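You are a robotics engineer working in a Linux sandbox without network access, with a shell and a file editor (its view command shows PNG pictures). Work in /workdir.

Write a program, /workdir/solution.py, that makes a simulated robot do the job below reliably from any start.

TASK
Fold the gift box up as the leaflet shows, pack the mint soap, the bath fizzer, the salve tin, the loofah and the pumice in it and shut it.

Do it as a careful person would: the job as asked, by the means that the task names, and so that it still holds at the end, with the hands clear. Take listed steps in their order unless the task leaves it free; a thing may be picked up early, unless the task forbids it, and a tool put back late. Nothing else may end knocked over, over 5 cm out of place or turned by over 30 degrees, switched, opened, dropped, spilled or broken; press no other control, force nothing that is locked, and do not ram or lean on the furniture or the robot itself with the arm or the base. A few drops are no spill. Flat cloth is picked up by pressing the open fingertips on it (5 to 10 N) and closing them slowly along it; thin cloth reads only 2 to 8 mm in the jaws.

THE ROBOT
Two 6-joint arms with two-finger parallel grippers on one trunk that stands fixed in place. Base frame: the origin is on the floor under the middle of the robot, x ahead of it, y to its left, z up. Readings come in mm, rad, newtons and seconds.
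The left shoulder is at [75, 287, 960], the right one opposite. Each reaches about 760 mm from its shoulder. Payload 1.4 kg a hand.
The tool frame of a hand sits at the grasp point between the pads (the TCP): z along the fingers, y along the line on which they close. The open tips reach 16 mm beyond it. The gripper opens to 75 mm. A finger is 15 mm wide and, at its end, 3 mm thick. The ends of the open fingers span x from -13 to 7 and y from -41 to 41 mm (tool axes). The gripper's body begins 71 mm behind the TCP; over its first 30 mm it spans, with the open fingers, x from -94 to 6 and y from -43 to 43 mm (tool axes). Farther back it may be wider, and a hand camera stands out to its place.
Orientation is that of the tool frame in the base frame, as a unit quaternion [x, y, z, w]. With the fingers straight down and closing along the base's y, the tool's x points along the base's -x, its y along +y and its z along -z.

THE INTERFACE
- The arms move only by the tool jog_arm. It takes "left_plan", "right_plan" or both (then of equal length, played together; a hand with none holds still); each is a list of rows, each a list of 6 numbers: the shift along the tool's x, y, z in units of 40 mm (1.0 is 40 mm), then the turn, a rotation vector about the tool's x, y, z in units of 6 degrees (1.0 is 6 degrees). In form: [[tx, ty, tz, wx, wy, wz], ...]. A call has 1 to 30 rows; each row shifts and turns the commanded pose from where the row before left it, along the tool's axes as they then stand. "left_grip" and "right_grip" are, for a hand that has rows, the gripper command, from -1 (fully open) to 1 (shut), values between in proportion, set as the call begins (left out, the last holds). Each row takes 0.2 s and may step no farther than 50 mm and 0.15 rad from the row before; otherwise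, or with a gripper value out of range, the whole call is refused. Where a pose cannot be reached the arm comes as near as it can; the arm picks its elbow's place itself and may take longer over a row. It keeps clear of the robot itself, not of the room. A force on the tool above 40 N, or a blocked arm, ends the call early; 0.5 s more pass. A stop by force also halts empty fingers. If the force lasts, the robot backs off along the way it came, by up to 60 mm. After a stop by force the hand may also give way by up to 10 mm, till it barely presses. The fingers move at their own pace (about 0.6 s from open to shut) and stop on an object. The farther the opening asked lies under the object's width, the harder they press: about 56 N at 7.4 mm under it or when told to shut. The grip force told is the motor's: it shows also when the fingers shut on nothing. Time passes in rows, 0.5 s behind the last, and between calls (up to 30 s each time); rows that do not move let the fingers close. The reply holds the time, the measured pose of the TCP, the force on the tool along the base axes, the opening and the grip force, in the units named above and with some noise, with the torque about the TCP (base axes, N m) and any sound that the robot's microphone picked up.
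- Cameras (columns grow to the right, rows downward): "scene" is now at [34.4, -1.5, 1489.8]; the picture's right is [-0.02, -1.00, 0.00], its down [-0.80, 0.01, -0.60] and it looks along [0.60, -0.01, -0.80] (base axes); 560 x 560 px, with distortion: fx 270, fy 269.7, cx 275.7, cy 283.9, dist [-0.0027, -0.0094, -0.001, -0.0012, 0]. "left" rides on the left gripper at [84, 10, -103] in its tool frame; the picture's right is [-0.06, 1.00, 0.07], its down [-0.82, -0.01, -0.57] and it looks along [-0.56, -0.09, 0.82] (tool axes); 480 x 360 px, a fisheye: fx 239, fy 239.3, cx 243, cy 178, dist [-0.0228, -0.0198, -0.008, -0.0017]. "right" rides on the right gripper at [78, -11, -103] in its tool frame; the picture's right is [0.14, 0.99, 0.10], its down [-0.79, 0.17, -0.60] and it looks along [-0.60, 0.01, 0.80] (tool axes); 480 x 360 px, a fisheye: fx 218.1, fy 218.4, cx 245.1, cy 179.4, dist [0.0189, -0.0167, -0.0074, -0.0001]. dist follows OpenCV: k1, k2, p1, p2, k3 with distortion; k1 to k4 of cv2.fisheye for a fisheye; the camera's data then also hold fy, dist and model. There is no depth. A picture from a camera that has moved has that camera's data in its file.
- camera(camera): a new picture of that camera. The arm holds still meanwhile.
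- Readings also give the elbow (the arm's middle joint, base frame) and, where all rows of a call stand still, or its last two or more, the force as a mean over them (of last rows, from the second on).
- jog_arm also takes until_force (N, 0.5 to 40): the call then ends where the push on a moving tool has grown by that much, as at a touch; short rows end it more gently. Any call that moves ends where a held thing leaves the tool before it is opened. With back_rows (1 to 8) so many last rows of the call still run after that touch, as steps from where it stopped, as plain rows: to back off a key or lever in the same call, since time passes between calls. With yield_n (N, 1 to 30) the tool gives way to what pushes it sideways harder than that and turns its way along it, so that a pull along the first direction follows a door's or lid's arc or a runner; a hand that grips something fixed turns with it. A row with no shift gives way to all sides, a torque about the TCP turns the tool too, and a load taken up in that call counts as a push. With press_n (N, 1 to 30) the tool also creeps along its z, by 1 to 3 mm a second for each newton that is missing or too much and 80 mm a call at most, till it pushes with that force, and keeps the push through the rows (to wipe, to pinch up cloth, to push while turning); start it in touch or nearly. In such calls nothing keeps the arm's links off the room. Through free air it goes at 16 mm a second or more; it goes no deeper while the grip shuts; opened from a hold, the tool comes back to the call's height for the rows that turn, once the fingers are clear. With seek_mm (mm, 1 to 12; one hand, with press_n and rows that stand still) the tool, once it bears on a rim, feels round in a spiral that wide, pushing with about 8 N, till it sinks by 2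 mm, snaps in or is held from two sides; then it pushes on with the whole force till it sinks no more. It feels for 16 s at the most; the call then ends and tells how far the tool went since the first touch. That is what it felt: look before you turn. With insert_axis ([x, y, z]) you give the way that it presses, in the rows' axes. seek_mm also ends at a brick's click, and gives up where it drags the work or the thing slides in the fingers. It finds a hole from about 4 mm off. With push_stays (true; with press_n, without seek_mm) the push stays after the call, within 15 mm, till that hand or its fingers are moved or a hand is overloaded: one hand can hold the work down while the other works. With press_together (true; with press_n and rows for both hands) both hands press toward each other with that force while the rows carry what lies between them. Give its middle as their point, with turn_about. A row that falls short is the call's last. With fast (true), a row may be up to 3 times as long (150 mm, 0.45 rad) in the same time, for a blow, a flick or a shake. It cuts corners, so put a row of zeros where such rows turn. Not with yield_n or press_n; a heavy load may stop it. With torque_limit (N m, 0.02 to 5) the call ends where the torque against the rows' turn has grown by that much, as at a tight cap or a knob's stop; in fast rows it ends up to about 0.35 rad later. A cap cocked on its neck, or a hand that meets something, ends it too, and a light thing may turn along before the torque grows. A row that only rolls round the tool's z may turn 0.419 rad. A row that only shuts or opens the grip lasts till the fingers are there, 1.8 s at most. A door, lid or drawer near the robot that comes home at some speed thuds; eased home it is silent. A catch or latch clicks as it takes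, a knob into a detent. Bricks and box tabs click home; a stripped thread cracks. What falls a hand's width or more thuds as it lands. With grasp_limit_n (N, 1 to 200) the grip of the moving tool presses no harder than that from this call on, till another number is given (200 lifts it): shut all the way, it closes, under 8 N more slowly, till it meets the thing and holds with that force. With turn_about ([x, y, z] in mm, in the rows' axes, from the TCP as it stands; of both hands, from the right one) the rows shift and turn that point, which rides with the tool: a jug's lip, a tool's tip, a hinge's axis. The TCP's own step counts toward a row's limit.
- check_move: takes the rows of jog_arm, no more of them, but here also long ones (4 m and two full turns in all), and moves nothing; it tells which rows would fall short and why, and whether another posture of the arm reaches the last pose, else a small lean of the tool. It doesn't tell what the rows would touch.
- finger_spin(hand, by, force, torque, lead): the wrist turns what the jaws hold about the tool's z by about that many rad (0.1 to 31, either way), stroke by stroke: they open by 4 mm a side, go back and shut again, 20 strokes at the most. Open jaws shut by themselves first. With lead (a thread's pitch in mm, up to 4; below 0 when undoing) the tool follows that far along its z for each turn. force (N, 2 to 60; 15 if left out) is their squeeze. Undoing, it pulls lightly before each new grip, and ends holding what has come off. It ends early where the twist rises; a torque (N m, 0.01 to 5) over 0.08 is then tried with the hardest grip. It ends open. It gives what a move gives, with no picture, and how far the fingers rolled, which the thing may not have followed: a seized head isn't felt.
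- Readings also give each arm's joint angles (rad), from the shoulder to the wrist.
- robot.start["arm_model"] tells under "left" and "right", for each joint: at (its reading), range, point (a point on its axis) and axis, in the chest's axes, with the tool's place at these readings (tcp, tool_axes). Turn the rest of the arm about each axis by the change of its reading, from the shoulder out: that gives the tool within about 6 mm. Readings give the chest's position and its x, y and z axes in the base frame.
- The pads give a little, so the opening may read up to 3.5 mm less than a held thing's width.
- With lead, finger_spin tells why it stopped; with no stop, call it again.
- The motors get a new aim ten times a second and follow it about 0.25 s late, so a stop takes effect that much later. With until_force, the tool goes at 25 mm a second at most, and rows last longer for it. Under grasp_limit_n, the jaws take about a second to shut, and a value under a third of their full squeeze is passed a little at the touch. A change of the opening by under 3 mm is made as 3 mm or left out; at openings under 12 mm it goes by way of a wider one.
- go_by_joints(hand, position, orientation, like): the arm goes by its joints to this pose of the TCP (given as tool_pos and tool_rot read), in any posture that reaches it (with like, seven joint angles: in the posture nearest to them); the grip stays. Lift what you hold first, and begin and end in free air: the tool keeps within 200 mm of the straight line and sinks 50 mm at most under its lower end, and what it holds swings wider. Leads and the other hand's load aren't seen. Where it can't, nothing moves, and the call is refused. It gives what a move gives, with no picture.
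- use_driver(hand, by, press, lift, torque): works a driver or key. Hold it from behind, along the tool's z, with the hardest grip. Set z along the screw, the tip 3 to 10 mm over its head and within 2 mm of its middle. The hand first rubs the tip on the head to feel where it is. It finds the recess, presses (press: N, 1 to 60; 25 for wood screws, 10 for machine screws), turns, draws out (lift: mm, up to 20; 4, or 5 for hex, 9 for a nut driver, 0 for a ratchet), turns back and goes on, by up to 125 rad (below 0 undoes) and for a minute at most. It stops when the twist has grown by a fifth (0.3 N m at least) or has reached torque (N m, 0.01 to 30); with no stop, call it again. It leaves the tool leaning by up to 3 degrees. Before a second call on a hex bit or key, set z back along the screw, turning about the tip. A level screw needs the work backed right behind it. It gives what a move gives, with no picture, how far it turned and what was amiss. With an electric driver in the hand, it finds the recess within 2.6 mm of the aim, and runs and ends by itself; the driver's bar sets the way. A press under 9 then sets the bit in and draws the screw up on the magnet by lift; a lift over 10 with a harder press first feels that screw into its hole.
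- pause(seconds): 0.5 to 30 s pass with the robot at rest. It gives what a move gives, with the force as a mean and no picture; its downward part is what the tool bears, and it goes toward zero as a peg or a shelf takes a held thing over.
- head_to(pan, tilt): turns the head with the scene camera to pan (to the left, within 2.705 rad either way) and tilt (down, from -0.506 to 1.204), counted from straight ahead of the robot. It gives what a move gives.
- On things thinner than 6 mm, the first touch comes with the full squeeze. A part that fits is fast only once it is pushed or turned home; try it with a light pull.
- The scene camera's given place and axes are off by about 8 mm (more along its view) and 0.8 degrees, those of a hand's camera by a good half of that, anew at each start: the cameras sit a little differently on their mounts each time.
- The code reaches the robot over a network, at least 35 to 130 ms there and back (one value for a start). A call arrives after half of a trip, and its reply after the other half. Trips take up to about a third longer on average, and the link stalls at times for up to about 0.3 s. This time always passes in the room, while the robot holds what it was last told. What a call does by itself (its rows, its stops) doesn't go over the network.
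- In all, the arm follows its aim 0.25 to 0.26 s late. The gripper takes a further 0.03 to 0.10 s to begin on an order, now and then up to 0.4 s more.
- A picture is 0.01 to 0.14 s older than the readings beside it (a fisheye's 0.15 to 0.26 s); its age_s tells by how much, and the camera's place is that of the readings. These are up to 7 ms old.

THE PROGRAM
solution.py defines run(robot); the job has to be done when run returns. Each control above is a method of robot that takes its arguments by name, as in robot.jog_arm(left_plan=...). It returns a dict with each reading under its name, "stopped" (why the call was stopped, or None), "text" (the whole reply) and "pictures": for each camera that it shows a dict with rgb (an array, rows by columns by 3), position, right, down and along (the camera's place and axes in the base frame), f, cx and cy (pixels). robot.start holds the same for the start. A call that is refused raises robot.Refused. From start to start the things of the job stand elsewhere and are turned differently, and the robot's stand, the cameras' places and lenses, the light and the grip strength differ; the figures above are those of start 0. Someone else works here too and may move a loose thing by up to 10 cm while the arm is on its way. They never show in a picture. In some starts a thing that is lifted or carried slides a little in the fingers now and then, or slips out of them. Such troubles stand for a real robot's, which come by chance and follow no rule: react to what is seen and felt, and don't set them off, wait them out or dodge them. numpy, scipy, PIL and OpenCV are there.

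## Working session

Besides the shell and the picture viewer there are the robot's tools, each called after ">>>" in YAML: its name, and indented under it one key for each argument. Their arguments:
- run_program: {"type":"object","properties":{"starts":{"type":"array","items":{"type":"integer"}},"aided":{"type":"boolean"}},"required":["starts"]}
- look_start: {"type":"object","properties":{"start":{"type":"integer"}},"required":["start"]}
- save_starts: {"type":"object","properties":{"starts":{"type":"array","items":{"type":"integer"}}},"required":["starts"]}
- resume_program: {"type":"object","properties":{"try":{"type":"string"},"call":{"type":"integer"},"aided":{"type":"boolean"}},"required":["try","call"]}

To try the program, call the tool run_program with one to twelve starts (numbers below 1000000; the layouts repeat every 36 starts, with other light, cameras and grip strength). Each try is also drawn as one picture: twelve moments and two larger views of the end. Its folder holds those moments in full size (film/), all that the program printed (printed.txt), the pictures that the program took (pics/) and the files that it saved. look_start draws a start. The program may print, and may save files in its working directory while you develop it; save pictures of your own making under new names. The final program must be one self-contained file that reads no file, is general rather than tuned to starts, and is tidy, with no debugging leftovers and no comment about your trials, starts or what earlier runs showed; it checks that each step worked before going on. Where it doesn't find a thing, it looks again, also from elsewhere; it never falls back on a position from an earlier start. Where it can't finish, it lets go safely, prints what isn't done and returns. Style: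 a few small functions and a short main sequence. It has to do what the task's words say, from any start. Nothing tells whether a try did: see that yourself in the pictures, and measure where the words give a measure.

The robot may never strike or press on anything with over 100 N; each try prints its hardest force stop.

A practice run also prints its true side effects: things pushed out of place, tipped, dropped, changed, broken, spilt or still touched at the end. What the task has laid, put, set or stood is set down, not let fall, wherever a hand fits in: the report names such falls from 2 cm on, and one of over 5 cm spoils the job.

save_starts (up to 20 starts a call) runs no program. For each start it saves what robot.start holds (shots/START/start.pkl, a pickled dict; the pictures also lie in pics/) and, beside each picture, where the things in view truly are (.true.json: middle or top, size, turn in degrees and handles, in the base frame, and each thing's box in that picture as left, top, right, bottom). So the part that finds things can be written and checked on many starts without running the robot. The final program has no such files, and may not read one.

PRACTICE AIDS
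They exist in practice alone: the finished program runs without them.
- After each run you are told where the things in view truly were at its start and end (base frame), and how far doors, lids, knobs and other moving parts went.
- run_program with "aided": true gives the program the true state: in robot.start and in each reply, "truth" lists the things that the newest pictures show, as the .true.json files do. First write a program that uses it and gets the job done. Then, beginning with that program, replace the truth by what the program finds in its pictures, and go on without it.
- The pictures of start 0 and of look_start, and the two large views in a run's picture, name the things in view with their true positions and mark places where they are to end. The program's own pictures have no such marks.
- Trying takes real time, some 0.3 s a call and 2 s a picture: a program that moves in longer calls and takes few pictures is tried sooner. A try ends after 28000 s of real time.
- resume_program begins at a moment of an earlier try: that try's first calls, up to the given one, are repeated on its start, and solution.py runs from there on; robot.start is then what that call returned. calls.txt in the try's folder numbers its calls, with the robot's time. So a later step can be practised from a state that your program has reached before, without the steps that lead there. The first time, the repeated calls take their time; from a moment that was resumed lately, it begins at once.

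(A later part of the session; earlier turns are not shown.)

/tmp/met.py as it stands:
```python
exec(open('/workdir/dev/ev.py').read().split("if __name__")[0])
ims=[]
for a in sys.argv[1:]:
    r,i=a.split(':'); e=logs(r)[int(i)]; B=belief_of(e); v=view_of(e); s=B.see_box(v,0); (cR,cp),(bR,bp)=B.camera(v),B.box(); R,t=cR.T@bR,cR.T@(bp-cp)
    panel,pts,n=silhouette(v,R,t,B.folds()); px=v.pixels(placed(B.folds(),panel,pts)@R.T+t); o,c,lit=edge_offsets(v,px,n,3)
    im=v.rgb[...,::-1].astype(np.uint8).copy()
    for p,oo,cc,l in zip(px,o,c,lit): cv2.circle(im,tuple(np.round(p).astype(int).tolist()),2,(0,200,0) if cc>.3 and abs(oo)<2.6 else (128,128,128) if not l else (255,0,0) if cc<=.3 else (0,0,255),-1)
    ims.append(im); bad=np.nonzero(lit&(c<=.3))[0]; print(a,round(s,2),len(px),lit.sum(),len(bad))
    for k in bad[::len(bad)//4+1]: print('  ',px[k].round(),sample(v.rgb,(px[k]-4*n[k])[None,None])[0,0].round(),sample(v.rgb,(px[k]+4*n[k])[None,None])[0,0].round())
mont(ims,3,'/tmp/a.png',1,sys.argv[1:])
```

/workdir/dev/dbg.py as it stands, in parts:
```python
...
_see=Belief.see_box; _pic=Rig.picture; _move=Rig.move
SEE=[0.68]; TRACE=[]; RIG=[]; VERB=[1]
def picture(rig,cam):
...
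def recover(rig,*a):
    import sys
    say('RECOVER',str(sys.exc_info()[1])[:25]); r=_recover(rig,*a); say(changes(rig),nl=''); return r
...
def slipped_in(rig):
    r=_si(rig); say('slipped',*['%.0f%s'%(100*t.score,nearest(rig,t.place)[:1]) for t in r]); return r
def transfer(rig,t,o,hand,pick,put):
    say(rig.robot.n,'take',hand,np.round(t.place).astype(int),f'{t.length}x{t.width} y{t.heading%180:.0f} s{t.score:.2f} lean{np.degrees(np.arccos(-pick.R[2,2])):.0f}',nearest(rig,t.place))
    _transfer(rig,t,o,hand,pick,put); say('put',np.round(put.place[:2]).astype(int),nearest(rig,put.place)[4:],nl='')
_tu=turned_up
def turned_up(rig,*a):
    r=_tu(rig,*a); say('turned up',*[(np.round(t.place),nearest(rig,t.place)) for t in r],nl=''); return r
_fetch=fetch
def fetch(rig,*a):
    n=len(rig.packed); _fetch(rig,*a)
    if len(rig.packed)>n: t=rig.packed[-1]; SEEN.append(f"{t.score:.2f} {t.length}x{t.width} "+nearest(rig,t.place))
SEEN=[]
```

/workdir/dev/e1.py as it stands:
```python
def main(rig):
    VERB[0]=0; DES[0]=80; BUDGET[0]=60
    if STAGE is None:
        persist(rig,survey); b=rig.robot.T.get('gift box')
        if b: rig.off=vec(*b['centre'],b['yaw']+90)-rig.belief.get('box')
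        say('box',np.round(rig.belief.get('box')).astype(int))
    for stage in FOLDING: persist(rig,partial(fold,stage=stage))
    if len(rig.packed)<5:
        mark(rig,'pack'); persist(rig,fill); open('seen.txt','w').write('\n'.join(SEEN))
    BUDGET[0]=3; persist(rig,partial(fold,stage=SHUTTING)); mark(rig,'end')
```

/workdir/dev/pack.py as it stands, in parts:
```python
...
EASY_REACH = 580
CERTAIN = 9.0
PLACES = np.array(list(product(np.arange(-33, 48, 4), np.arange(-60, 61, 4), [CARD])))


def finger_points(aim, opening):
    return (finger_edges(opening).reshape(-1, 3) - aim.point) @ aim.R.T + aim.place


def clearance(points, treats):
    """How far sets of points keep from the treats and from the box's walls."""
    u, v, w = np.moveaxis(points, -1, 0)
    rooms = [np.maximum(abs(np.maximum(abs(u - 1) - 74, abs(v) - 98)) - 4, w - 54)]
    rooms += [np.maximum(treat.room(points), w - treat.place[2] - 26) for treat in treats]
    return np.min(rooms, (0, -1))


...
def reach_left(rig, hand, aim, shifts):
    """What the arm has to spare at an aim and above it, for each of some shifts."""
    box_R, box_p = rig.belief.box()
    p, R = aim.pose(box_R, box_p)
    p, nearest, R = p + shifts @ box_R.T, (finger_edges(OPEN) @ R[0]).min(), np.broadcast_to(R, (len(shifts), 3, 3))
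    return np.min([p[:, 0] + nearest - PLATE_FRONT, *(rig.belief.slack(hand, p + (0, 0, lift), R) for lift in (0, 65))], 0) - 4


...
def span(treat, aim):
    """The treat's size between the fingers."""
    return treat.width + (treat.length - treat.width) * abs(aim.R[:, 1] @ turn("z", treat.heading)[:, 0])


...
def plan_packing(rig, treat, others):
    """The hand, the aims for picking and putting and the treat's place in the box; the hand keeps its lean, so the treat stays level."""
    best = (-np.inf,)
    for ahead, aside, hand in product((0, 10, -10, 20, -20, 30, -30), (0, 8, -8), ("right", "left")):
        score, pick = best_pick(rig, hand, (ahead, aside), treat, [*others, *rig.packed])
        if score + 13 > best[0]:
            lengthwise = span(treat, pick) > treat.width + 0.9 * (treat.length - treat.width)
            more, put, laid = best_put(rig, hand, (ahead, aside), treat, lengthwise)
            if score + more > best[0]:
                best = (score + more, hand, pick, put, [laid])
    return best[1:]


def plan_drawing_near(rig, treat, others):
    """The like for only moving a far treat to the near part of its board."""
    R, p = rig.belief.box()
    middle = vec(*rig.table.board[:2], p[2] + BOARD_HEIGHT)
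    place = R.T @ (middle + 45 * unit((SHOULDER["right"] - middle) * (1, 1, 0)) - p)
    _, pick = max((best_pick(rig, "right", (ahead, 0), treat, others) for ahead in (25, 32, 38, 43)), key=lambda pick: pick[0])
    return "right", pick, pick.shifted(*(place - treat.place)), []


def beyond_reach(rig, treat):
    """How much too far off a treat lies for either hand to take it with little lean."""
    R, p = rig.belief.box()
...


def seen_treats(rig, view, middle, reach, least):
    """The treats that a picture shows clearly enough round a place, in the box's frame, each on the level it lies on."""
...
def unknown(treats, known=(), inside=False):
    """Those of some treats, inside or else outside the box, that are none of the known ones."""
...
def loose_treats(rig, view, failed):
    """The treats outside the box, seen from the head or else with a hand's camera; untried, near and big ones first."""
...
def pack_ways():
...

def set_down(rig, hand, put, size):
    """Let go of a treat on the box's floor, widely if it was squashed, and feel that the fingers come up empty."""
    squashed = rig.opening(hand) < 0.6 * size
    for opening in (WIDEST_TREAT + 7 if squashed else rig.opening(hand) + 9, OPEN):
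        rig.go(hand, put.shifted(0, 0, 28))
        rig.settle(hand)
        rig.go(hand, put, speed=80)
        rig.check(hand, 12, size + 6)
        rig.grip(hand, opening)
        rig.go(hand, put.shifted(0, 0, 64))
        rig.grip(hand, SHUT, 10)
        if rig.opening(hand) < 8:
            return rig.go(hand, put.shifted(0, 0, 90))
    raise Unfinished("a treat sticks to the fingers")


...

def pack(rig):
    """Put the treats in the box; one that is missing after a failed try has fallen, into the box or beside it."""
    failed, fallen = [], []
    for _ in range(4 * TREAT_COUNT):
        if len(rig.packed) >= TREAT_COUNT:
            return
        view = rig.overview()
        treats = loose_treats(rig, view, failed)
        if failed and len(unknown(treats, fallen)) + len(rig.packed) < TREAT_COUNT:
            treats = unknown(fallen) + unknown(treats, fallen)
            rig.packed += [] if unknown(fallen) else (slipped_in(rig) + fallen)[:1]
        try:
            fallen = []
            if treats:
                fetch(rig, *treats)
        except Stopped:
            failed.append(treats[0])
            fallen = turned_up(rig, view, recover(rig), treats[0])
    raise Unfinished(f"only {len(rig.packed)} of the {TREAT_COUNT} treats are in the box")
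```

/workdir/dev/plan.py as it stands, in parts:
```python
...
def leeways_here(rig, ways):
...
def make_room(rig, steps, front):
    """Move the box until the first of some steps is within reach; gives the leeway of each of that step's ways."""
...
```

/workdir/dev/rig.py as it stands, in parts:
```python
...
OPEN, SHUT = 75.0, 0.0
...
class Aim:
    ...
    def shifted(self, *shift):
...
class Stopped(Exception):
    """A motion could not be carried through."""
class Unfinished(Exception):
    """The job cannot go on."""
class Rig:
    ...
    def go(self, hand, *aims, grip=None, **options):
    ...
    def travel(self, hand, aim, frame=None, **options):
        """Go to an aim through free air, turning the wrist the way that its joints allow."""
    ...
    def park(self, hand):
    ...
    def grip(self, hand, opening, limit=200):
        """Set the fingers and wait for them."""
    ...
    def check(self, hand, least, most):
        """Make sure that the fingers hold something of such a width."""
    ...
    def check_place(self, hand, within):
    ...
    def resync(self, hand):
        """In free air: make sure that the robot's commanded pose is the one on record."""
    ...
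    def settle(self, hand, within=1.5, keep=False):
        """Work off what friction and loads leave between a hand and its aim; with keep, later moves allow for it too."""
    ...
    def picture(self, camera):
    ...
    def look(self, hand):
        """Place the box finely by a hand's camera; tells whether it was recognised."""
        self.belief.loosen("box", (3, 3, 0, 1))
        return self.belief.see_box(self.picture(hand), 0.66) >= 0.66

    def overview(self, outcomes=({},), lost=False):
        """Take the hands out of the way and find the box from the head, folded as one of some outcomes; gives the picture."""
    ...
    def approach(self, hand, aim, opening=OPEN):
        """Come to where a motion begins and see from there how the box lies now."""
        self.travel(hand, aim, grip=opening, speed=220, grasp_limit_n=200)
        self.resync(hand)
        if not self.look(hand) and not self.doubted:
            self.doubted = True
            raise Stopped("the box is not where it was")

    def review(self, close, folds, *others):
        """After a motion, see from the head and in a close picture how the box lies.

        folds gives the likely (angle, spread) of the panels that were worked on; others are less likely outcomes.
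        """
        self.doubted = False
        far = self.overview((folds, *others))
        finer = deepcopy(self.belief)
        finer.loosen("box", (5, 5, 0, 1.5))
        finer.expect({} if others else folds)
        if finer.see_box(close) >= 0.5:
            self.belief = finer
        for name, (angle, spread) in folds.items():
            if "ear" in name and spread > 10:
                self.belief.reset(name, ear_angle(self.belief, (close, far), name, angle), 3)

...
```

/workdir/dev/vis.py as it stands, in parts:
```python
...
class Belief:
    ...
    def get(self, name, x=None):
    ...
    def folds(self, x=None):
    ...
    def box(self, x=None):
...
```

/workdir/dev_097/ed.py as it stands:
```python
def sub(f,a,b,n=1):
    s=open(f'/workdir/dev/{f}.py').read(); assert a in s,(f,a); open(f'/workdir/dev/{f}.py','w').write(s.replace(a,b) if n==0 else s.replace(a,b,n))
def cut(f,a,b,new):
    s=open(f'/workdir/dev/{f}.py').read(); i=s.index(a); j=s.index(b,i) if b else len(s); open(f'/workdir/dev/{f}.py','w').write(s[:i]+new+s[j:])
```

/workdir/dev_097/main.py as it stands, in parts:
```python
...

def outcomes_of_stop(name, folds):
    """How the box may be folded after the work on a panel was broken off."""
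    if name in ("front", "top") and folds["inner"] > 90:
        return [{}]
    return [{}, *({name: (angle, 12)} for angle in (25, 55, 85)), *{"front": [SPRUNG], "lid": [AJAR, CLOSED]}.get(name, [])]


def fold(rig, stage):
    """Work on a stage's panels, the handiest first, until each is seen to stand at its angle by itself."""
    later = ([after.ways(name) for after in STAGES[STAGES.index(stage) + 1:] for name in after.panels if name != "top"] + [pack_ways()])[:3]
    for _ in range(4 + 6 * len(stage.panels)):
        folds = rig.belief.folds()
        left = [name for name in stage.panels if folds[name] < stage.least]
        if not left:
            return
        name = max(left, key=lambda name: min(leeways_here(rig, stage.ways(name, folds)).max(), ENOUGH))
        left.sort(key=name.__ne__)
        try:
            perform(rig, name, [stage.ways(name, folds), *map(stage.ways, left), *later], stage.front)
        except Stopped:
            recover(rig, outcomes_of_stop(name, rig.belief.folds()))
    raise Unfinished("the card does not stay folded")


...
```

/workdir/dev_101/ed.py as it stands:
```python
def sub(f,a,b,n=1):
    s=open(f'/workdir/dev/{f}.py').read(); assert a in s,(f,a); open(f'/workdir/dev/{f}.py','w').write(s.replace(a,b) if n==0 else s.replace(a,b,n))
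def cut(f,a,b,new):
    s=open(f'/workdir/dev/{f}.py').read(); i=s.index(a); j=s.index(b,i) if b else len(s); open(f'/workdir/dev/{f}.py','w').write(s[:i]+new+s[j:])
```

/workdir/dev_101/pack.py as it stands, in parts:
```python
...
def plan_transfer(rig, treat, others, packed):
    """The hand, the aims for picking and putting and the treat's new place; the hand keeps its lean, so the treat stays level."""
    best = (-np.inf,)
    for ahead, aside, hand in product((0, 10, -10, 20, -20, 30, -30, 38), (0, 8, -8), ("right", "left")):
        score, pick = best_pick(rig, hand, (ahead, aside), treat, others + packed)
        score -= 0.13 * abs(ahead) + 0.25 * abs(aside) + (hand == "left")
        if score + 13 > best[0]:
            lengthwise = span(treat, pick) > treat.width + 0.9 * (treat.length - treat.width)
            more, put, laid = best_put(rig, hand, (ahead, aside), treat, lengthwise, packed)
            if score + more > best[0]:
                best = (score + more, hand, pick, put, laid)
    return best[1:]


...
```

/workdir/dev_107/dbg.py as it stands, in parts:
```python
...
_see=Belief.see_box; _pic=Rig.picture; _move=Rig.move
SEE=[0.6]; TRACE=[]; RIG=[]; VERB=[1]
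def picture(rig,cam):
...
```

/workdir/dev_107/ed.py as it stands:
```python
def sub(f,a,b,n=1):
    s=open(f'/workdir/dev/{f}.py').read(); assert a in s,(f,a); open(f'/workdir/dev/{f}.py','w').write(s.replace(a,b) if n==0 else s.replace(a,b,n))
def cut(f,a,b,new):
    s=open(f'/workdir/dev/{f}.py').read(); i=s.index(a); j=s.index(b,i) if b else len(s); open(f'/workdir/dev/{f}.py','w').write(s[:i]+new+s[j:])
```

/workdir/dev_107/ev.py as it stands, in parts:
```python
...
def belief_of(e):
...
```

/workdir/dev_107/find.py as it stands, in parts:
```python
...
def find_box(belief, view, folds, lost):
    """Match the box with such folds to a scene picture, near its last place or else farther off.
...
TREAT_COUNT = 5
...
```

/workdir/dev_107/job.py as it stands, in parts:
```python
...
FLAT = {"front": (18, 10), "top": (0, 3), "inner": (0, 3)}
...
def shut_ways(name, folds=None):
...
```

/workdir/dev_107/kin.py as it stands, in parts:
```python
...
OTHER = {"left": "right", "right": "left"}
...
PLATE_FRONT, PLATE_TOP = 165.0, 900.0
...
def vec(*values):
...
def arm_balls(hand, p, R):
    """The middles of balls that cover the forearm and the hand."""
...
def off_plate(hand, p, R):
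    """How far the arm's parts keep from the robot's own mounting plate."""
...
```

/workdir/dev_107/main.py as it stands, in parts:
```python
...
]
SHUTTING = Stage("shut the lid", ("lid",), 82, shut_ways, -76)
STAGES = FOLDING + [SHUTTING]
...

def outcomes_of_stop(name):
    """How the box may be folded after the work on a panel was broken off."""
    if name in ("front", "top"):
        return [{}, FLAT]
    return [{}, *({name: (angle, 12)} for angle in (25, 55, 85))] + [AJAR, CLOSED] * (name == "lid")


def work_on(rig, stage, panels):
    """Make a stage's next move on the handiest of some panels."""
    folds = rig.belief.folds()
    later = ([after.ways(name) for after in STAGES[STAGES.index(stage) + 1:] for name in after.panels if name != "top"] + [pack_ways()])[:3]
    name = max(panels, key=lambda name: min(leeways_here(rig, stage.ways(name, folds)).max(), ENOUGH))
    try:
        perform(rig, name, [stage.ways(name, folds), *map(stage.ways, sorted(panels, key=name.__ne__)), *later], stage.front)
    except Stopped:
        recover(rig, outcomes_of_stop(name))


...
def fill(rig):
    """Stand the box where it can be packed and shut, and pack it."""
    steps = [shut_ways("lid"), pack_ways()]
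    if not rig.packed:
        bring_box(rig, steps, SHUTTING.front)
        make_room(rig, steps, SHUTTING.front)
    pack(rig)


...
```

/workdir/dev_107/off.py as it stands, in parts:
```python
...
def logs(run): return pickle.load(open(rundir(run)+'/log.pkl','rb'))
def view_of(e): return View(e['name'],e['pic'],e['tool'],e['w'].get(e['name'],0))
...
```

```bash
cd /workdir; cat runs/109_*/seen.txt | cut -c1-28 | tr '\n' ';' | cut -c1-900; echo; python3 - <<'E'
exec(open('/workdir/dev/ev.py').read().split("if __name__")[0])
L=logs('109_47'); print(np.round(L[71]['shares'],2).tolist())
for r,i in (('109_47',128),('109_42',137),('94_6',127),('109_47',49),('109_47',35),('109_47',70)):
    L=logs(r); e=L[i]; s,B=find_box(belief_of(e),view_of(e),{},False); b=[x for x in L[i:] if 'gift box' in x['truth']][0]['truth']['gift box']
    print(r,i,round(s,2),vec(*b['centre'],b['yaw']+90)-B.get('box')-e['off'],B.get('box')-belief_of(e).get('box'))
for e in logs('109_113'):
    if e['n']==893:
        p,R=e['tool']; print(p,R.T.round(2).tolist()); print(off_plate('left',p-(0,0,30),R)); print(arm_balls('left',p,R)[:7].round().tolist(), np.degrees(e['q']['left']))
E
dev/T 109_113 894-896; sed -i 's/s=B.see_box(v,0)/s=B.see_box(v,0.01)/; s/^    for k in bad/    if 0:\n      for k in bad/; s/ims.append(im);/ims.append(im if im.shape[0]==360 else cv2.resize(im[130:400,80:440],(480,360)));/' /tmp/met.py; python3 /tmp/met.py 109_47:35 109_47:70 109_47:71 109_47:143 109_42:82 109_42:5
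```

```text
1.00 53x35 mint [-1  0  8] y;0.68 41x41 pumi [ 6 -2 10] y;0.72 41x41 bath [ 2  2 10] y;0.73 53x35 salv [-9 10  9] y;0.82 44x44 loof [ 0 -1 12] y;1.00 41x41 salv [ 2 -2  9] y;0.85 44x44 bath [ 2 -2 11] y;0.86 44x44 loof [-3  0 12] y;0.80 53x35 pumi [-4  4 10] y;0.78 53x35 mint [-3 -3 10] y;0.78 51x51 loof [-1  0 12] y;0.92 41x41 bath [-7  1 11] y;0.84 41x41 salv [ 1  2 10] y;0.80 41x41 loof [-2  7 11] y;0.71 41x41 bath [-3  6 10] y;0.78 41x41 salv [-7  3 10] y;0.81 53x35 pumi [-1  2 11] y;0.70 53x35 pumi [ 2  1 11] y;0.71 41x41 loof [ 0  2 12] y;0.89 41x41 salv [ 2  3 11] y;0.83 41x41 bath [ 0  0 11] y;1.00 53x35 pumi [2 1 9] y154;0.84 44x44 bath [-4  2 12] y;0.81 41x41 salv [-9 -2 10] y;0.87 53x35 mint [-3  1 10] y;

[0.73, 0.74, 0.85]
109_47 128 0.89 [ 0.8  0.4 -0.2  0.4] [-33.1  48.1   0.2  -2.5]
109_42 137 0.02 [-127.1   13.3    0.4   51.3] [130.6 -15.6   0.  -51. ]
94_6 127 0.82 [-1.6 -5.8 -0.5 -0.3] [-55.3  50.3   0.1  -1. ]
109_47 49 0.0 [ 3.8 -1.   0.2 -0.4] [0. 0. 0. 0.]
109_47 35 0.63 [-3.2 -1.8 -0.  -0.2] [ 4.6  3.5 -0.  -0. ]
109_47 70 0.66 [ 0.8  1.6 -0.2 -0.3] [-1.2 -2.1  0.   0.6]
[215.2 -34.9 843.3] [[-0.28, 0.95, 0.15], [0.94, 0.3, -0.15], [-0.18, 0.1, -0.98]]
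[170.  156.5 148.  134.5 116.   94.5  75.8  16.1  44.7  48.7  50.8  35.8  94.3  41.5  75.5  22.7 119.7  38.6]
[[155.0, 112.0, 1143.0], [176.0, 69.0, 1129.0], [198.0, 26.0, 1115.0], [220.0, -17.0, 1101.0], [242.0, -61.0, 1087.0], [264.0, -104.0, 1073.0], [286.0, -148.0, 995.0]] [ 63.3  46.1  73.9  69.8  83.1 -10.5]
894 l -240,120,82 d 0,0,0 F 0,0,1 w67  [-4 -1 1] 0.3
895 l -237,122,66 d 0,0,0 F 0,0,1 w67  
109_47:35 0.62 101 101 36
109_47:70 0.65 146 136 46
109_47:71 0.73 288 288 11
109_47:143 0.62 109 52 29
109_42:82 0.56 227 227 17
109_42:5 0.48 60 42 21
```

View /tmp/a.png

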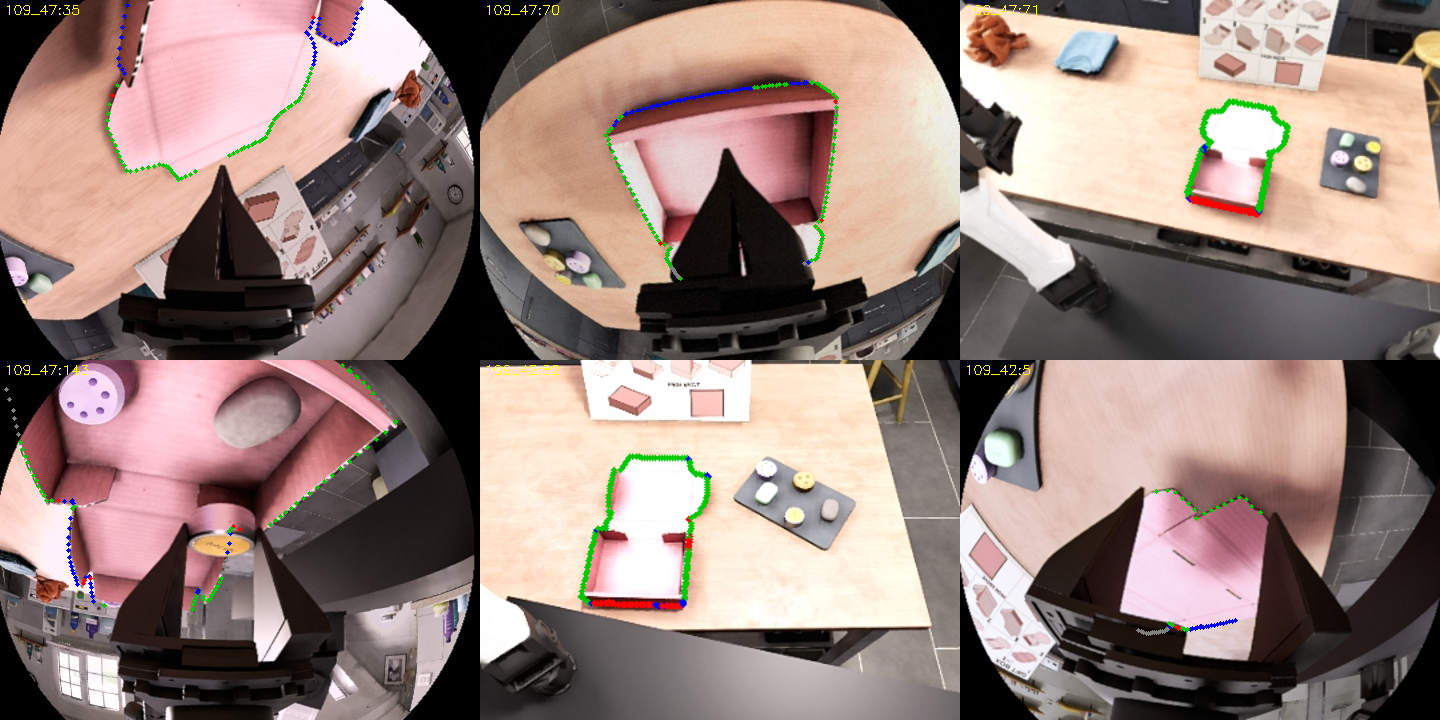

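```bash
cd /workdir; python3 - <<'E'
exec(open('dev/ed.py').read())
sub('rig','self.picture(hand), 0.66) >= 0.66','self.picture(hand), 0.58) >= 0.58')
sub('dbg','SEE=[0.68]','SEE=[0.6]')
sub('rig','''        self.resync(hand)
        if not self.look(hand) and not self.doubted:''','''        self.resync(hand)
        self.confirm(hand)

    def confirm(self, hand):
        """Make sure that the box still lies where it did, unless the head has only just settled such a doubt."""
        if not self.look(hand) and not self.doubted:''')
sub('main','''def outcomes_of_stop(name):''','''def outcomes_of_stop(name, folds):''')
sub('main','''        return [{}, FLAT]
''','''        return [{}, FLAT] if folds["front"] < 70 else [{}]
''')
sub('main','outcomes_of_stop(name))','outcomes_of_stop(name, rig.belief.folds()))')
sub('pack','p[:, 0] + nearest - PLATE_FRONT,','p[:, 0] + nearest - PLATE_FRONT - 15,')
cut('pack','def transfer(','def set_down(','''def take_up(rig, hand, pick, size, others):
    """Take a treat with a gentle grip and lift it just over the height of the walls."""
    spare = np.clip(clearance(finger_points(pick, size + 20), others) - 6, 0, 8)
    rig.go(hand, pick.shifted(0, 0, 28), grip=size + 20 + 2 * spare)
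    rig.settle(hand)
    rig.go(hand, pick)
    rig.check_place(hand, 10)
    rig.grip(hand, SHUT, 10)
    rig.check(hand, 12, size + 6)
    rig.go(hand, pick.shifted(0, 0, 67 - pick.place[2] + 13))


''')
cut('pack','def fetch(','def pack(','''def sight(rig, treat, others):
    """Look at a treat closely, last from over the grip that will take it; gives the plan for moving it."""
    sightings = int(treat.score == CERTAIN)
    for _ in range(2):
        hand, pick, put, laid = (plan_drawing_near if beyond_reach(rig, treat) else plan_packing)(rig, treat, others)
        rig.park(OTHER[hand])
        rig.travel(hand, pick.shifted(*(vec(0, 0, 40) - 40 * pick.R[:, 2])), grip=OPEN, speed=220, grasp_limit_n=200)
        rig.resync(hand)
        for near in seen_treats(rig, rig.picture(hand), treat.place, 22, 0.58)[:1]:
            pick, treat, sightings = pick.shifted(*(near.place - treat.place)), near, sightings + 1
    if not sightings:
        raise Stopped("the treat is not there")
    return treat, hand, pick, put, laid


def transfer(rig, others, treat, hand, pick, put, laid):
    """Move a treat as planned, or lay it back if the box has gone; note where it lies in the box."""
    size = span(treat, pick)
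    take_up(rig, hand, pick, size, others)
    if not laid:
        return set_down(rig, hand, put, size)
    rig.go(hand, pick.shifted(0, 0, 67 - treat.place[2]))
    rig.travel(hand, put.shifted(0, 0, 64))
    if not rig.confirm(hand):
        rig.travel(hand, pick.shifted(0, 0, 64))
        return set_down(rig, hand, pick, size)
    set_down(rig, hand, put, size)
    seen = unknown(seen_treats(rig, rig.picture(hand), laid.place, 36, 0.66), rig.packed, inside=True)
    laid.place = seen[0].place if seen else laid.place
    rig.packed.append(laid)
    rig.doubted = False


''')
sub('pack','''    rig.go(hand, pick.shifted(0, 0, 67 - pick.place[2] + 13))
''','''    rig.go(hand, pick.shifted(0, 0, 32))
''')
sub('pack','''"""Take a treat with a gentle grip and lift it just over the height of the walls."""''','''"""Take a treat with a gentle grip and lift it over the others."""''')
sub('pack','pick, put, [laid])','pick, put, laid)')
sub('pack','treat.place)), []','treat.place)), None')
cut('rig','        self.confirm(hand)\n','    def review(','''        if not self.confirm(hand):
            raise Stopped("the box is not where it was")

    def confirm(self, hand):
        """Tells whether the box still lies where it did; once the head has settled a doubt, a poor picture raises none."""
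        sure = self.look(hand) or self.doubted
        self.doubted |= not sure
        return sure

''')
cut('pack','def pack(rig):',None,'''def pack(rig):
    """Put the treats in the box; one that is missing after a failed try has fallen, into the box or beside it."""
    failed, fallen = [], []
    for _ in range(4 * TREAT_COUNT):
        view = rig.overview()
        if len(rig.packed) >= TREAT_COUNT:
            return
        if not fallen and leeways_here(rig, pack_ways()).max() < 0:
            make_room(rig, [pack_ways(), shut_ways("lid")], FRONT_WALL)
            view = rig.overview()
        treats = loose_treats(rig, view, failed)
        if failed and len(unknown(treats, fallen)) + len(rig.packed) < TREAT_COUNT:
            treats = unknown(fallen) + unknown(treats, fallen)
            rig.packed += [] if unknown(fallen) else (slipped_in(rig) + fallen)[:1]
        try:
            fallen = []
            if treats:
                transfer(rig, treats[1:], *sight(rig, treats[0], treats[1:]))
        except Stopped:
            failed.append(treats[0])
            fallen = turned_up(rig, view, recover(rig), treats[0])
    raise Unfinished(f"only {len(rig.packed)} of the {TREAT_COUNT} treats are in the box")
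''')
sub('pack','CERTAIN = 9.0\n','CERTAIN = 9.0\nFRONT_WALL = -76\n')
sub('main','shut_ways, -76)','shut_ways, FRONT_WALL)')
sub('main','SHUTTING.front','FRONT_WALL',0)
cut('dbg','_fetch=fetch',None,'')
sub('dbg','def transfer(rig,t,o,hand,pick,put):','def transfer(rig,o,t,hand,pick,put,laid):')
sub('dbg','_transfer(rig,t,o,hand,pick,put);','_transfer(rig,o,t,hand,pick,put,laid);')
sub('e1',"; open('seen.txt','w').write('\\n'.join(SEEN))","")
E
dev/T 109_46 358-385 | cut -c1-90;  dev/T 109_46 124-130; python3 dev/mk.py e1 109_47 pack
```

```text
358 l -60,45,86 d 10,0,9 F -4,1,1 w50 inner=11 top=14 front=91 [5 0 1] -3.4
359 l -39,45,53 d -1,-2,-2 F -2,0,5 w50 top=86 front=84 ls=88 
360 l -81,45,18 d 8,-1,0 F -4,1,5 w40 inner=36 top=98 front=90 ls=90 
362 l -80,45,8 d 8,-1,5 F -2,-1,7 w26 inner=59 [6 1 1] -3.4
363 l -72,45,8 d 13,-2,6 F 3,-2,2 w25  
365 r -72,-65,71 d -4,-5,-10 F 3,2,-1 w0 inner=108 top=70 [15 3 4] -1.4 tilt2
369 r -72,-65,63 d -6,-6,-7 F -2,-2,2 w0  [8 2 3] -1.1 tilt2
370 r -72,-65,63 d 1,0,-2 F 1,2,0 w0  
371 r -72,-65,63 d 1,0,-1 F 1,1,-1 w0  
372 r -72,-65,63 d -1,0,-2 F 1,0,0 w0  
373 r -72,-65,63 d 0,-1,-1 F 2,2,-4 w0  
374 r -72,-65,63 d -1,0,1 F -1,0,-4 w0  
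375 r -72,-65,53 d -4,-8,-2 F -1,-3,18 w0  
376 r -72,-65,53 d -4,-12,-5 F 1,1,25 w0  
378 r -57,-100,113 d -5,-3,-10 F -1,-1,-1 w0  [8 2 0] -1.1
379 r -36,-612,197 d -8,2,22 F -4,2,-2 w0  
380 l -72,45,105 d -1,1,-3 F 3,0,-1 w30  [5 2 0] -0.1
383 l -262,404,197 d 0,1,-1 F -2,-2,-1 w30  
125 l 0,-73,9 d 0,0,2 F -4,3,2 w75  [0 0 0] 0.1
126 l 0,-73,9 d -1,0,0 F 0,0,1 w75  
127 l 0,-85,3 d -1,-2,0 F 0,1,24 w75  
128 l 0,-85,3 d -1,-2,0 F -1,0,24 w68  [ 0 -3 0] 0.1
109_start47 call 736
```

>>> resume_program:
  try: "109_start47"
  call: 736
  aided: true

```text
start 47: the program ran to its end; ended at 1492 s after 244 calls; force stops 0; side effects: none; picture: runs/110_start47/film.png
truly, at the start (base frame, mm): gift box middle [476.0, 178.0, 747.0], turned -34.0 degrees; mint soap middle [641.0, -226.0, 764.0], turned 163.0 degrees; gift box inside top [477.0, 180.0, 749.0], turned -34.0 degrees; bath fizzer middle [567.0, -205.0, 766.0], turned -24.0 degrees; salve tin middle [626.0, -303.0, 764.0], turned 53.0 degrees; loofah middle [560.0, -270.0, 765.0]; pumice middle [486.0, -254.0, 764.0], turned -125.0 degrees; gift box inner wall middle [389.0, 48.0, 747.0], turned to -0.0 degrees (shut 90.0, open 0.0); gift box left front ear middle [319.0, 160.0, 747.0], turned to -0.0 degrees (shut 90.0, open 0.0); gift box wall top middle [405.0, 71.0, 747.0], turned to -0.0 degrees (shut 90.0, open 0.0); gift box front wall middle [420.0, 94.0, 747.0], turned to -0.0 degrees (shut 90.0, open 0.0); gift box left side middle [375.0, 245.0, 747.0], turned to 0.0 degrees (shut 90.0, open 0.0); gift box right front ear middle [520.0, 26.0, 747.0], turned to -0.0 degrees (shut 90.0, open 0.0); gift box right side middle [577.0, 111.0, 747.0], turned to 0.0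 degrees (shut 90.0, open 0.0); gift box left back ear middle [431.0, 329.0, 747.0], turned to 0.0 degrees (shut 90.0, open 0.0); gift box back wall middle [532.0, 263.0, 747.0], turned to -0.0 degrees (shut 90.0, open 0.0)
truly, at the end (base frame, mm): gift box middle [350.0, 74.0, 747.0], turned -1.0 degrees; mint soap middle [349.0, 88.0, 759.0], turned -56.0 degrees; gift box inside top [350.0, 76.0, 749.0], turned -1.0 degrees; bath fizzer middle [296.0, 120.0, 761.0], turned 152.0 degrees; salve tin middle [388.0, 123.0, 759.0], turned 142.0 degrees; loofah middle [404.0, 48.0, 760.0]; pumice middle [298.0, 47.0, 759.0], turned -146.0 degrees; treats board middle [580.0, -243.0, 750.0], turned -94.0 degrees; gift box left back ear middle [282.0, 149.0, 771.0], turned to 89.4 degrees (shut 90.0, open 0.0); gift box back wall middle [351.0, 152.0, 772.0], turned to 87.5 degrees (shut 90.0, open 0.0)
truly, parts that move: gift box inner wall turns from 90 (shut) to 0 (open) degrees: -0 at the start, -0 to 108.6 on the way, 96.4 at the end; gift box left front ear turns from 90 (shut) to 0 (open) degrees: -0 at the start, -27.8 to 150.3 on the way, 89.6 at the end; gift box wall top turns from 90 (shut) to 0 (open) degrees: -0 at the start, -0 to 98 on the way, 82.7 at the end; gift box front wall turns from 90 (shut) to 0 (open) degrees: -0 at the start, -0 to 90.5 on the way, 89.5 at the end; gift box left side turns from 90 (shut) to 0 (open) degrees: 0 at the start, 0 to 148 on the way, 90.2 at the end; gift box right front ear turns from 90 (shut) to 0 (open) degrees: -0 at the start, -30.7 to 153.5 on the way, 89.6 at the end; gift box right side turns from 90 (shut) to 0 (open) degrees: 0 at the start, 0 to 148.8 on the way, 90.3 at the end; gift box left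 back ear turns from 90 (shut) to 0 (open) degrees: 0 at the start, -27.8 to 156.3 on the way, 89.4 at the end
```

```bash
cd /workdir; dev/L 1 v
```

```text
##### 110_start47 
== mark pack 737 t=1131 
738 carry ll [348 77 90] > front=90 top=82 inner=97 back=22 flap=71 ls=90 lfe=90 lbe=88/98 lw=93 rs=90 rfe=90 rbe=89/95 rw=92 
764 take R [-354 -206 9] 51x51 y90 s1.01 lean0 loof [4 -4 9] y90 put [-25 -52] [-1 -2 -3] y90 
797 take R [-338 -137 9] 53x35 y140 s0.96 lean0 pumi [5 0 8] y145 put [-29 52] [3 0 -4] y126 
826 take R [-284 -215 9] 47x47 y90 s1.04 lean10 bath [0 -4 10] y66 put [39 52] [5 3 -2] y63 
856 take R [-385 -269 9] 44x44 y90 s0.93 lean30 salv [3 -8 8] y143 <r#21:34> put [35 -48] [-59 -9 -3] y90 
889 take R [-384 -268 9] 44x44 y90 s0.93 lean30 salv [2 -9 8] y143 <r#25:57> put [43 -40] [7 0 -4] y53 
925 take R [-308 -285 9] 53x35 y80 s0.75 lean30 mint [3 -8 8] y73 put [11 0] [3 1 -4] y34 
948 shut L !! 966 row 4 (R hand): the held thing L the tool; the commande > back=88 lid=93 flap=86 
== mark end 980 t=1492 
```

```bash
cd /workdir && wc -l dev/{kin,vis,find,rig,plan,job,pack,main,dbg}.py && cat dev/mk.py && cat dev/main.py && cat dev/e1.py && cat dev/L
```

```text
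  112 dev/kin.py
  360 dev/vis.py
  220 dev/find.py
  309 dev/rig.py
  215 dev/plan.py
  345 dev/job.py
  241 dev/pack.py
  108 dev/main.py
  125 dev/dbg.py
 2035 total
import zlib,sys,pickle,base64,glob,os
exp=sys.argv[1]; res='None'; st='None'
if len(sys.argv)>2:
    run=glob.glob(f'/workdir/runs/{int(sys.argv[2].split("_")[0]):03d}_start{sys.argv[2].split("_")[1] if "_" in sys.argv[2] else "*"}')[0]; m=pickle.load(open(run+'/marks.pkl','rb'))[sys.argv[3]]
    res=repr(base64.b64encode(zlib.compress(pickle.dumps(m)))); st=repr(sys.argv[3]); print(os.path.basename(run),'call',m['n'])
parts=[p for p in ('kin','vis','find','rig','plan','job','pack','main','dbg') if os.path.exists(f'/workdir/dev/{p}.py')]
open('/workdir/solution.py','w').write(''.join(open(f'/workdir/dev/{p}.py').read() for p in parts)+f'RESUME={res}\nSTAGE={st}\n'+open(f'/workdir/dev/{exp}.py').read())


Stage = namedtuple("Stage", "task panels least ways front")
FOLDING = [
    Stage("raise the sides", ("left side", "right side"), 82, crease_ways, -20),
    Stage("tuck in the ears", [name for name in FOLDS if "ear" in name], 72, ear_ways, -20),
    Stage("crease the front wall", ("front",), 14, tip_ways, -115),
    Stage("roll the inner wall over", ("front",), 84, roll_ways, -72),
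    Stage("press the tabs home", ("top",), 80, lock_ways, -72),
    Stage("fold the wings", ("left wing", "right wing"), 85, crease_ways, 20),
    Stage("fold the flap", ("flap",), 68, crease_ways, 20),
    Stage("crease the back wall", ("back",), 12, tip_ways, 20),
]
SHUTTING = Stage("shut the lid", ("lid",), 82, shut_ways, FRONT_WALL)
STAGES = FOLDING + [SHUTTING]


def calibrate(rig, hand):
    """Learn an arm's and its camera's errors from three looks at the blank."""
    s, (_, middle) = SIDE[hand], rig.belief.box()
    toward = (middle - SHOULDER[hand]) * (1, 1, 0)
    near = middle - unit(toward) * max(np.linalg.norm(toward) - 480, 0)
    for x, y, z, *orientation in ((-10, 0, 130, -20, 0, 0), (0, 40, 70, -80, 10, 0), (0, 70, 70, 0, 5, -30)):
        place = vec(max(near[0], 330), *near[1:]) + (x, s * y, z)
        rig.travel(hand, Aim(place, hand_turn(*vec(*orientation) * (s, 1, s))), BASE, speed=220)
        rig.belief.see_box(rig.picture(hand))
    rig.park(hand)


def survey(rig):
    """Find the blank and the free room round it."""
    rig.move({hand: [PARK[hand]] for hand in SIDE}, frame=BASE)
    rig.belief.reset("box", (390, 150, 740, 30), (10, 10, 8, 2))
    rig.overview(lost=True)
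    for hand in SIDE:
        calibrate(rig, hand)
    view = rig.overview()
    rig.table = Table(rig.belief, view)


def outcomes_of_stop(name, folds):
    """How the box may be folded after the work on a panel was broken off."""
    if name in ("front", "top"):
        return [{}, FLAT] if folds["front"] < 70 else [{}]
    return [{}, *({name: (angle, 12)} for angle in (25, 55, 85))] + [AJAR, CLOSED] * (name == "lid")


def work_on(rig, stage, panels):
    """Make a stage's next move on the handiest of some panels."""
    folds = rig.belief.folds()
    later = ([after.ways(name) for after in STAGES[STAGES.index(stage) + 1:] for name in after.panels if name != "top"] + [pack_ways()])[:3]
    name = max(panels, key=lambda name: min(leeways_here(rig, stage.ways(name, folds)).max(), ENOUGH))
    try:
        perform(rig, name, [stage.ways(name, folds), *map(stage.ways, sorted(panels, key=name.__ne__)), *later], stage.front)
    except Stopped:
        recover(rig, outcomes_of_stop(name, rig.belief.folds()))


def fold(rig, stage):
    """Work on a stage's panels until each is seen to stand at its angle by itself; a lost crease is made again."""
    for _ in range(4 + 6 * len(stage.panels)):
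        folds = rig.belief.folds()
        left = [name for name in stage.panels if folds[name] < stage.least]
        if not left:
            return
        work_on(rig, next(due for due in STAGES if left[0] in due.panels and folds[left[0]] < due.least), left)
    raise Unfinished("the card does not stay folded")


def fill(rig):
    """Stand the box where it can be packed and shut, and pack it."""
    steps = [shut_ways("lid"), pack_ways()]
    if not rig.packed:
        bring_box(rig, steps, FRONT_WALL)
        make_room(rig, steps, FRONT_WALL)
    pack(rig)


def persist(rig, step):
    """Carry a step through, taking it up again after a stop."""
    for _ in range(3):
        try:
            return step(rig)
        except Stopped:
            recover(rig)
    raise Unfinished("the hands are stopped again and again")


def withdraw(rig):
    for action in (rig.let_go, *[partial(rig.park, hand) for hand in SIDE]):
        with suppress(Stopped):
            action()


def run(robot):
    rig = Rig(robot)
    steps = {"find the blank": survey,
             **{stage.task: partial(fold, stage=stage) for stage in FOLDING},
             "pack the treats": fill,
             SHUTTING.task: partial(fold, stage=SHUTTING)}
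    try:
        for task in list(steps):
            persist(rig, steps[task])
            del steps[task]
    except (Unfinished, robot.Refused) as trouble:
        print(f"Not done, as {trouble}: {', '.join(steps)}.")
    finally:
        withdraw(rig)
def main(rig):
    VERB[0]=0; DES[0]=80; BUDGET[0]=60
    if STAGE is None:
        persist(rig,survey); b=rig.robot.T.get('gift box')
        if b: rig.off=vec(*b['centre'],b['yaw']+90)-rig.belief.get('box')
        say('box',np.round(rig.belief.get('box')).astype(int))
    for stage in FOLDING: persist(rig,partial(fold,stage=stage))
    if len(rig.packed)<5:
        mark(rig,'pack'); persist(rig,fill)
    BUDGET[0]=3; persist(rig,partial(fold,stage=SHUTTING)); mark(rig,'end')
#!/usr/bin/env python3
import sys,glob,re
for d in sorted(glob.glob('/workdir/runs/*'))[-int(sys.argv[1]):]:
    s=open(d+'/log.txt').read(); s=re.sub(r' +',' ',s).replace('[ ','[').replace('left','L').replace('right','R').replace('; the commanded pose is now the measured one','')
    if len(sys.argv)<3:
        s=re.sub(r'!! (\d+) row \d+ \(. hand\): the held thing L the tool; the comman\w*',r'!\1',s); s=re.sub(r'hand out of reach, approached as far as the arm can row \d+ \(row \d+:','OOR',s); s=re.sub(r' \w[fb]e=-[\d/-]+','',s)
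        s=re.sub(r'\n\d+ (lift|scoop|bend) \w (-?\d+ )?\w+ > (\w+=[\d/]+) (?=\n)',r' \3',s); s=re.sub(r'\n\d+ carry \w+ (\[[-\d ]+\]) >( \w+=[89]\d(/9\d)?)* (?=\n)',r' \1',s); s=re.sub(r' \d+x\d+ y\d+ s[\d.]+| y\d+','',s)
        s=re.sub(r'\n\d+ take . \[[-\d ]+\] lean\d+ (\w+) \[-?\d -?\d \d+\] put \[[-\d ]+\] \[-?\d -?\d -\d\]',r'\1',s); s=re.sub(r'\n\d+ tuck . \w+ \d+ > (\w+=[789]\d)(/\d+)? (?=\n| \[)',r' \1',s); s=s.replace('\n== mark','==')
    print('#####',d.split('/')[-1],s)
```

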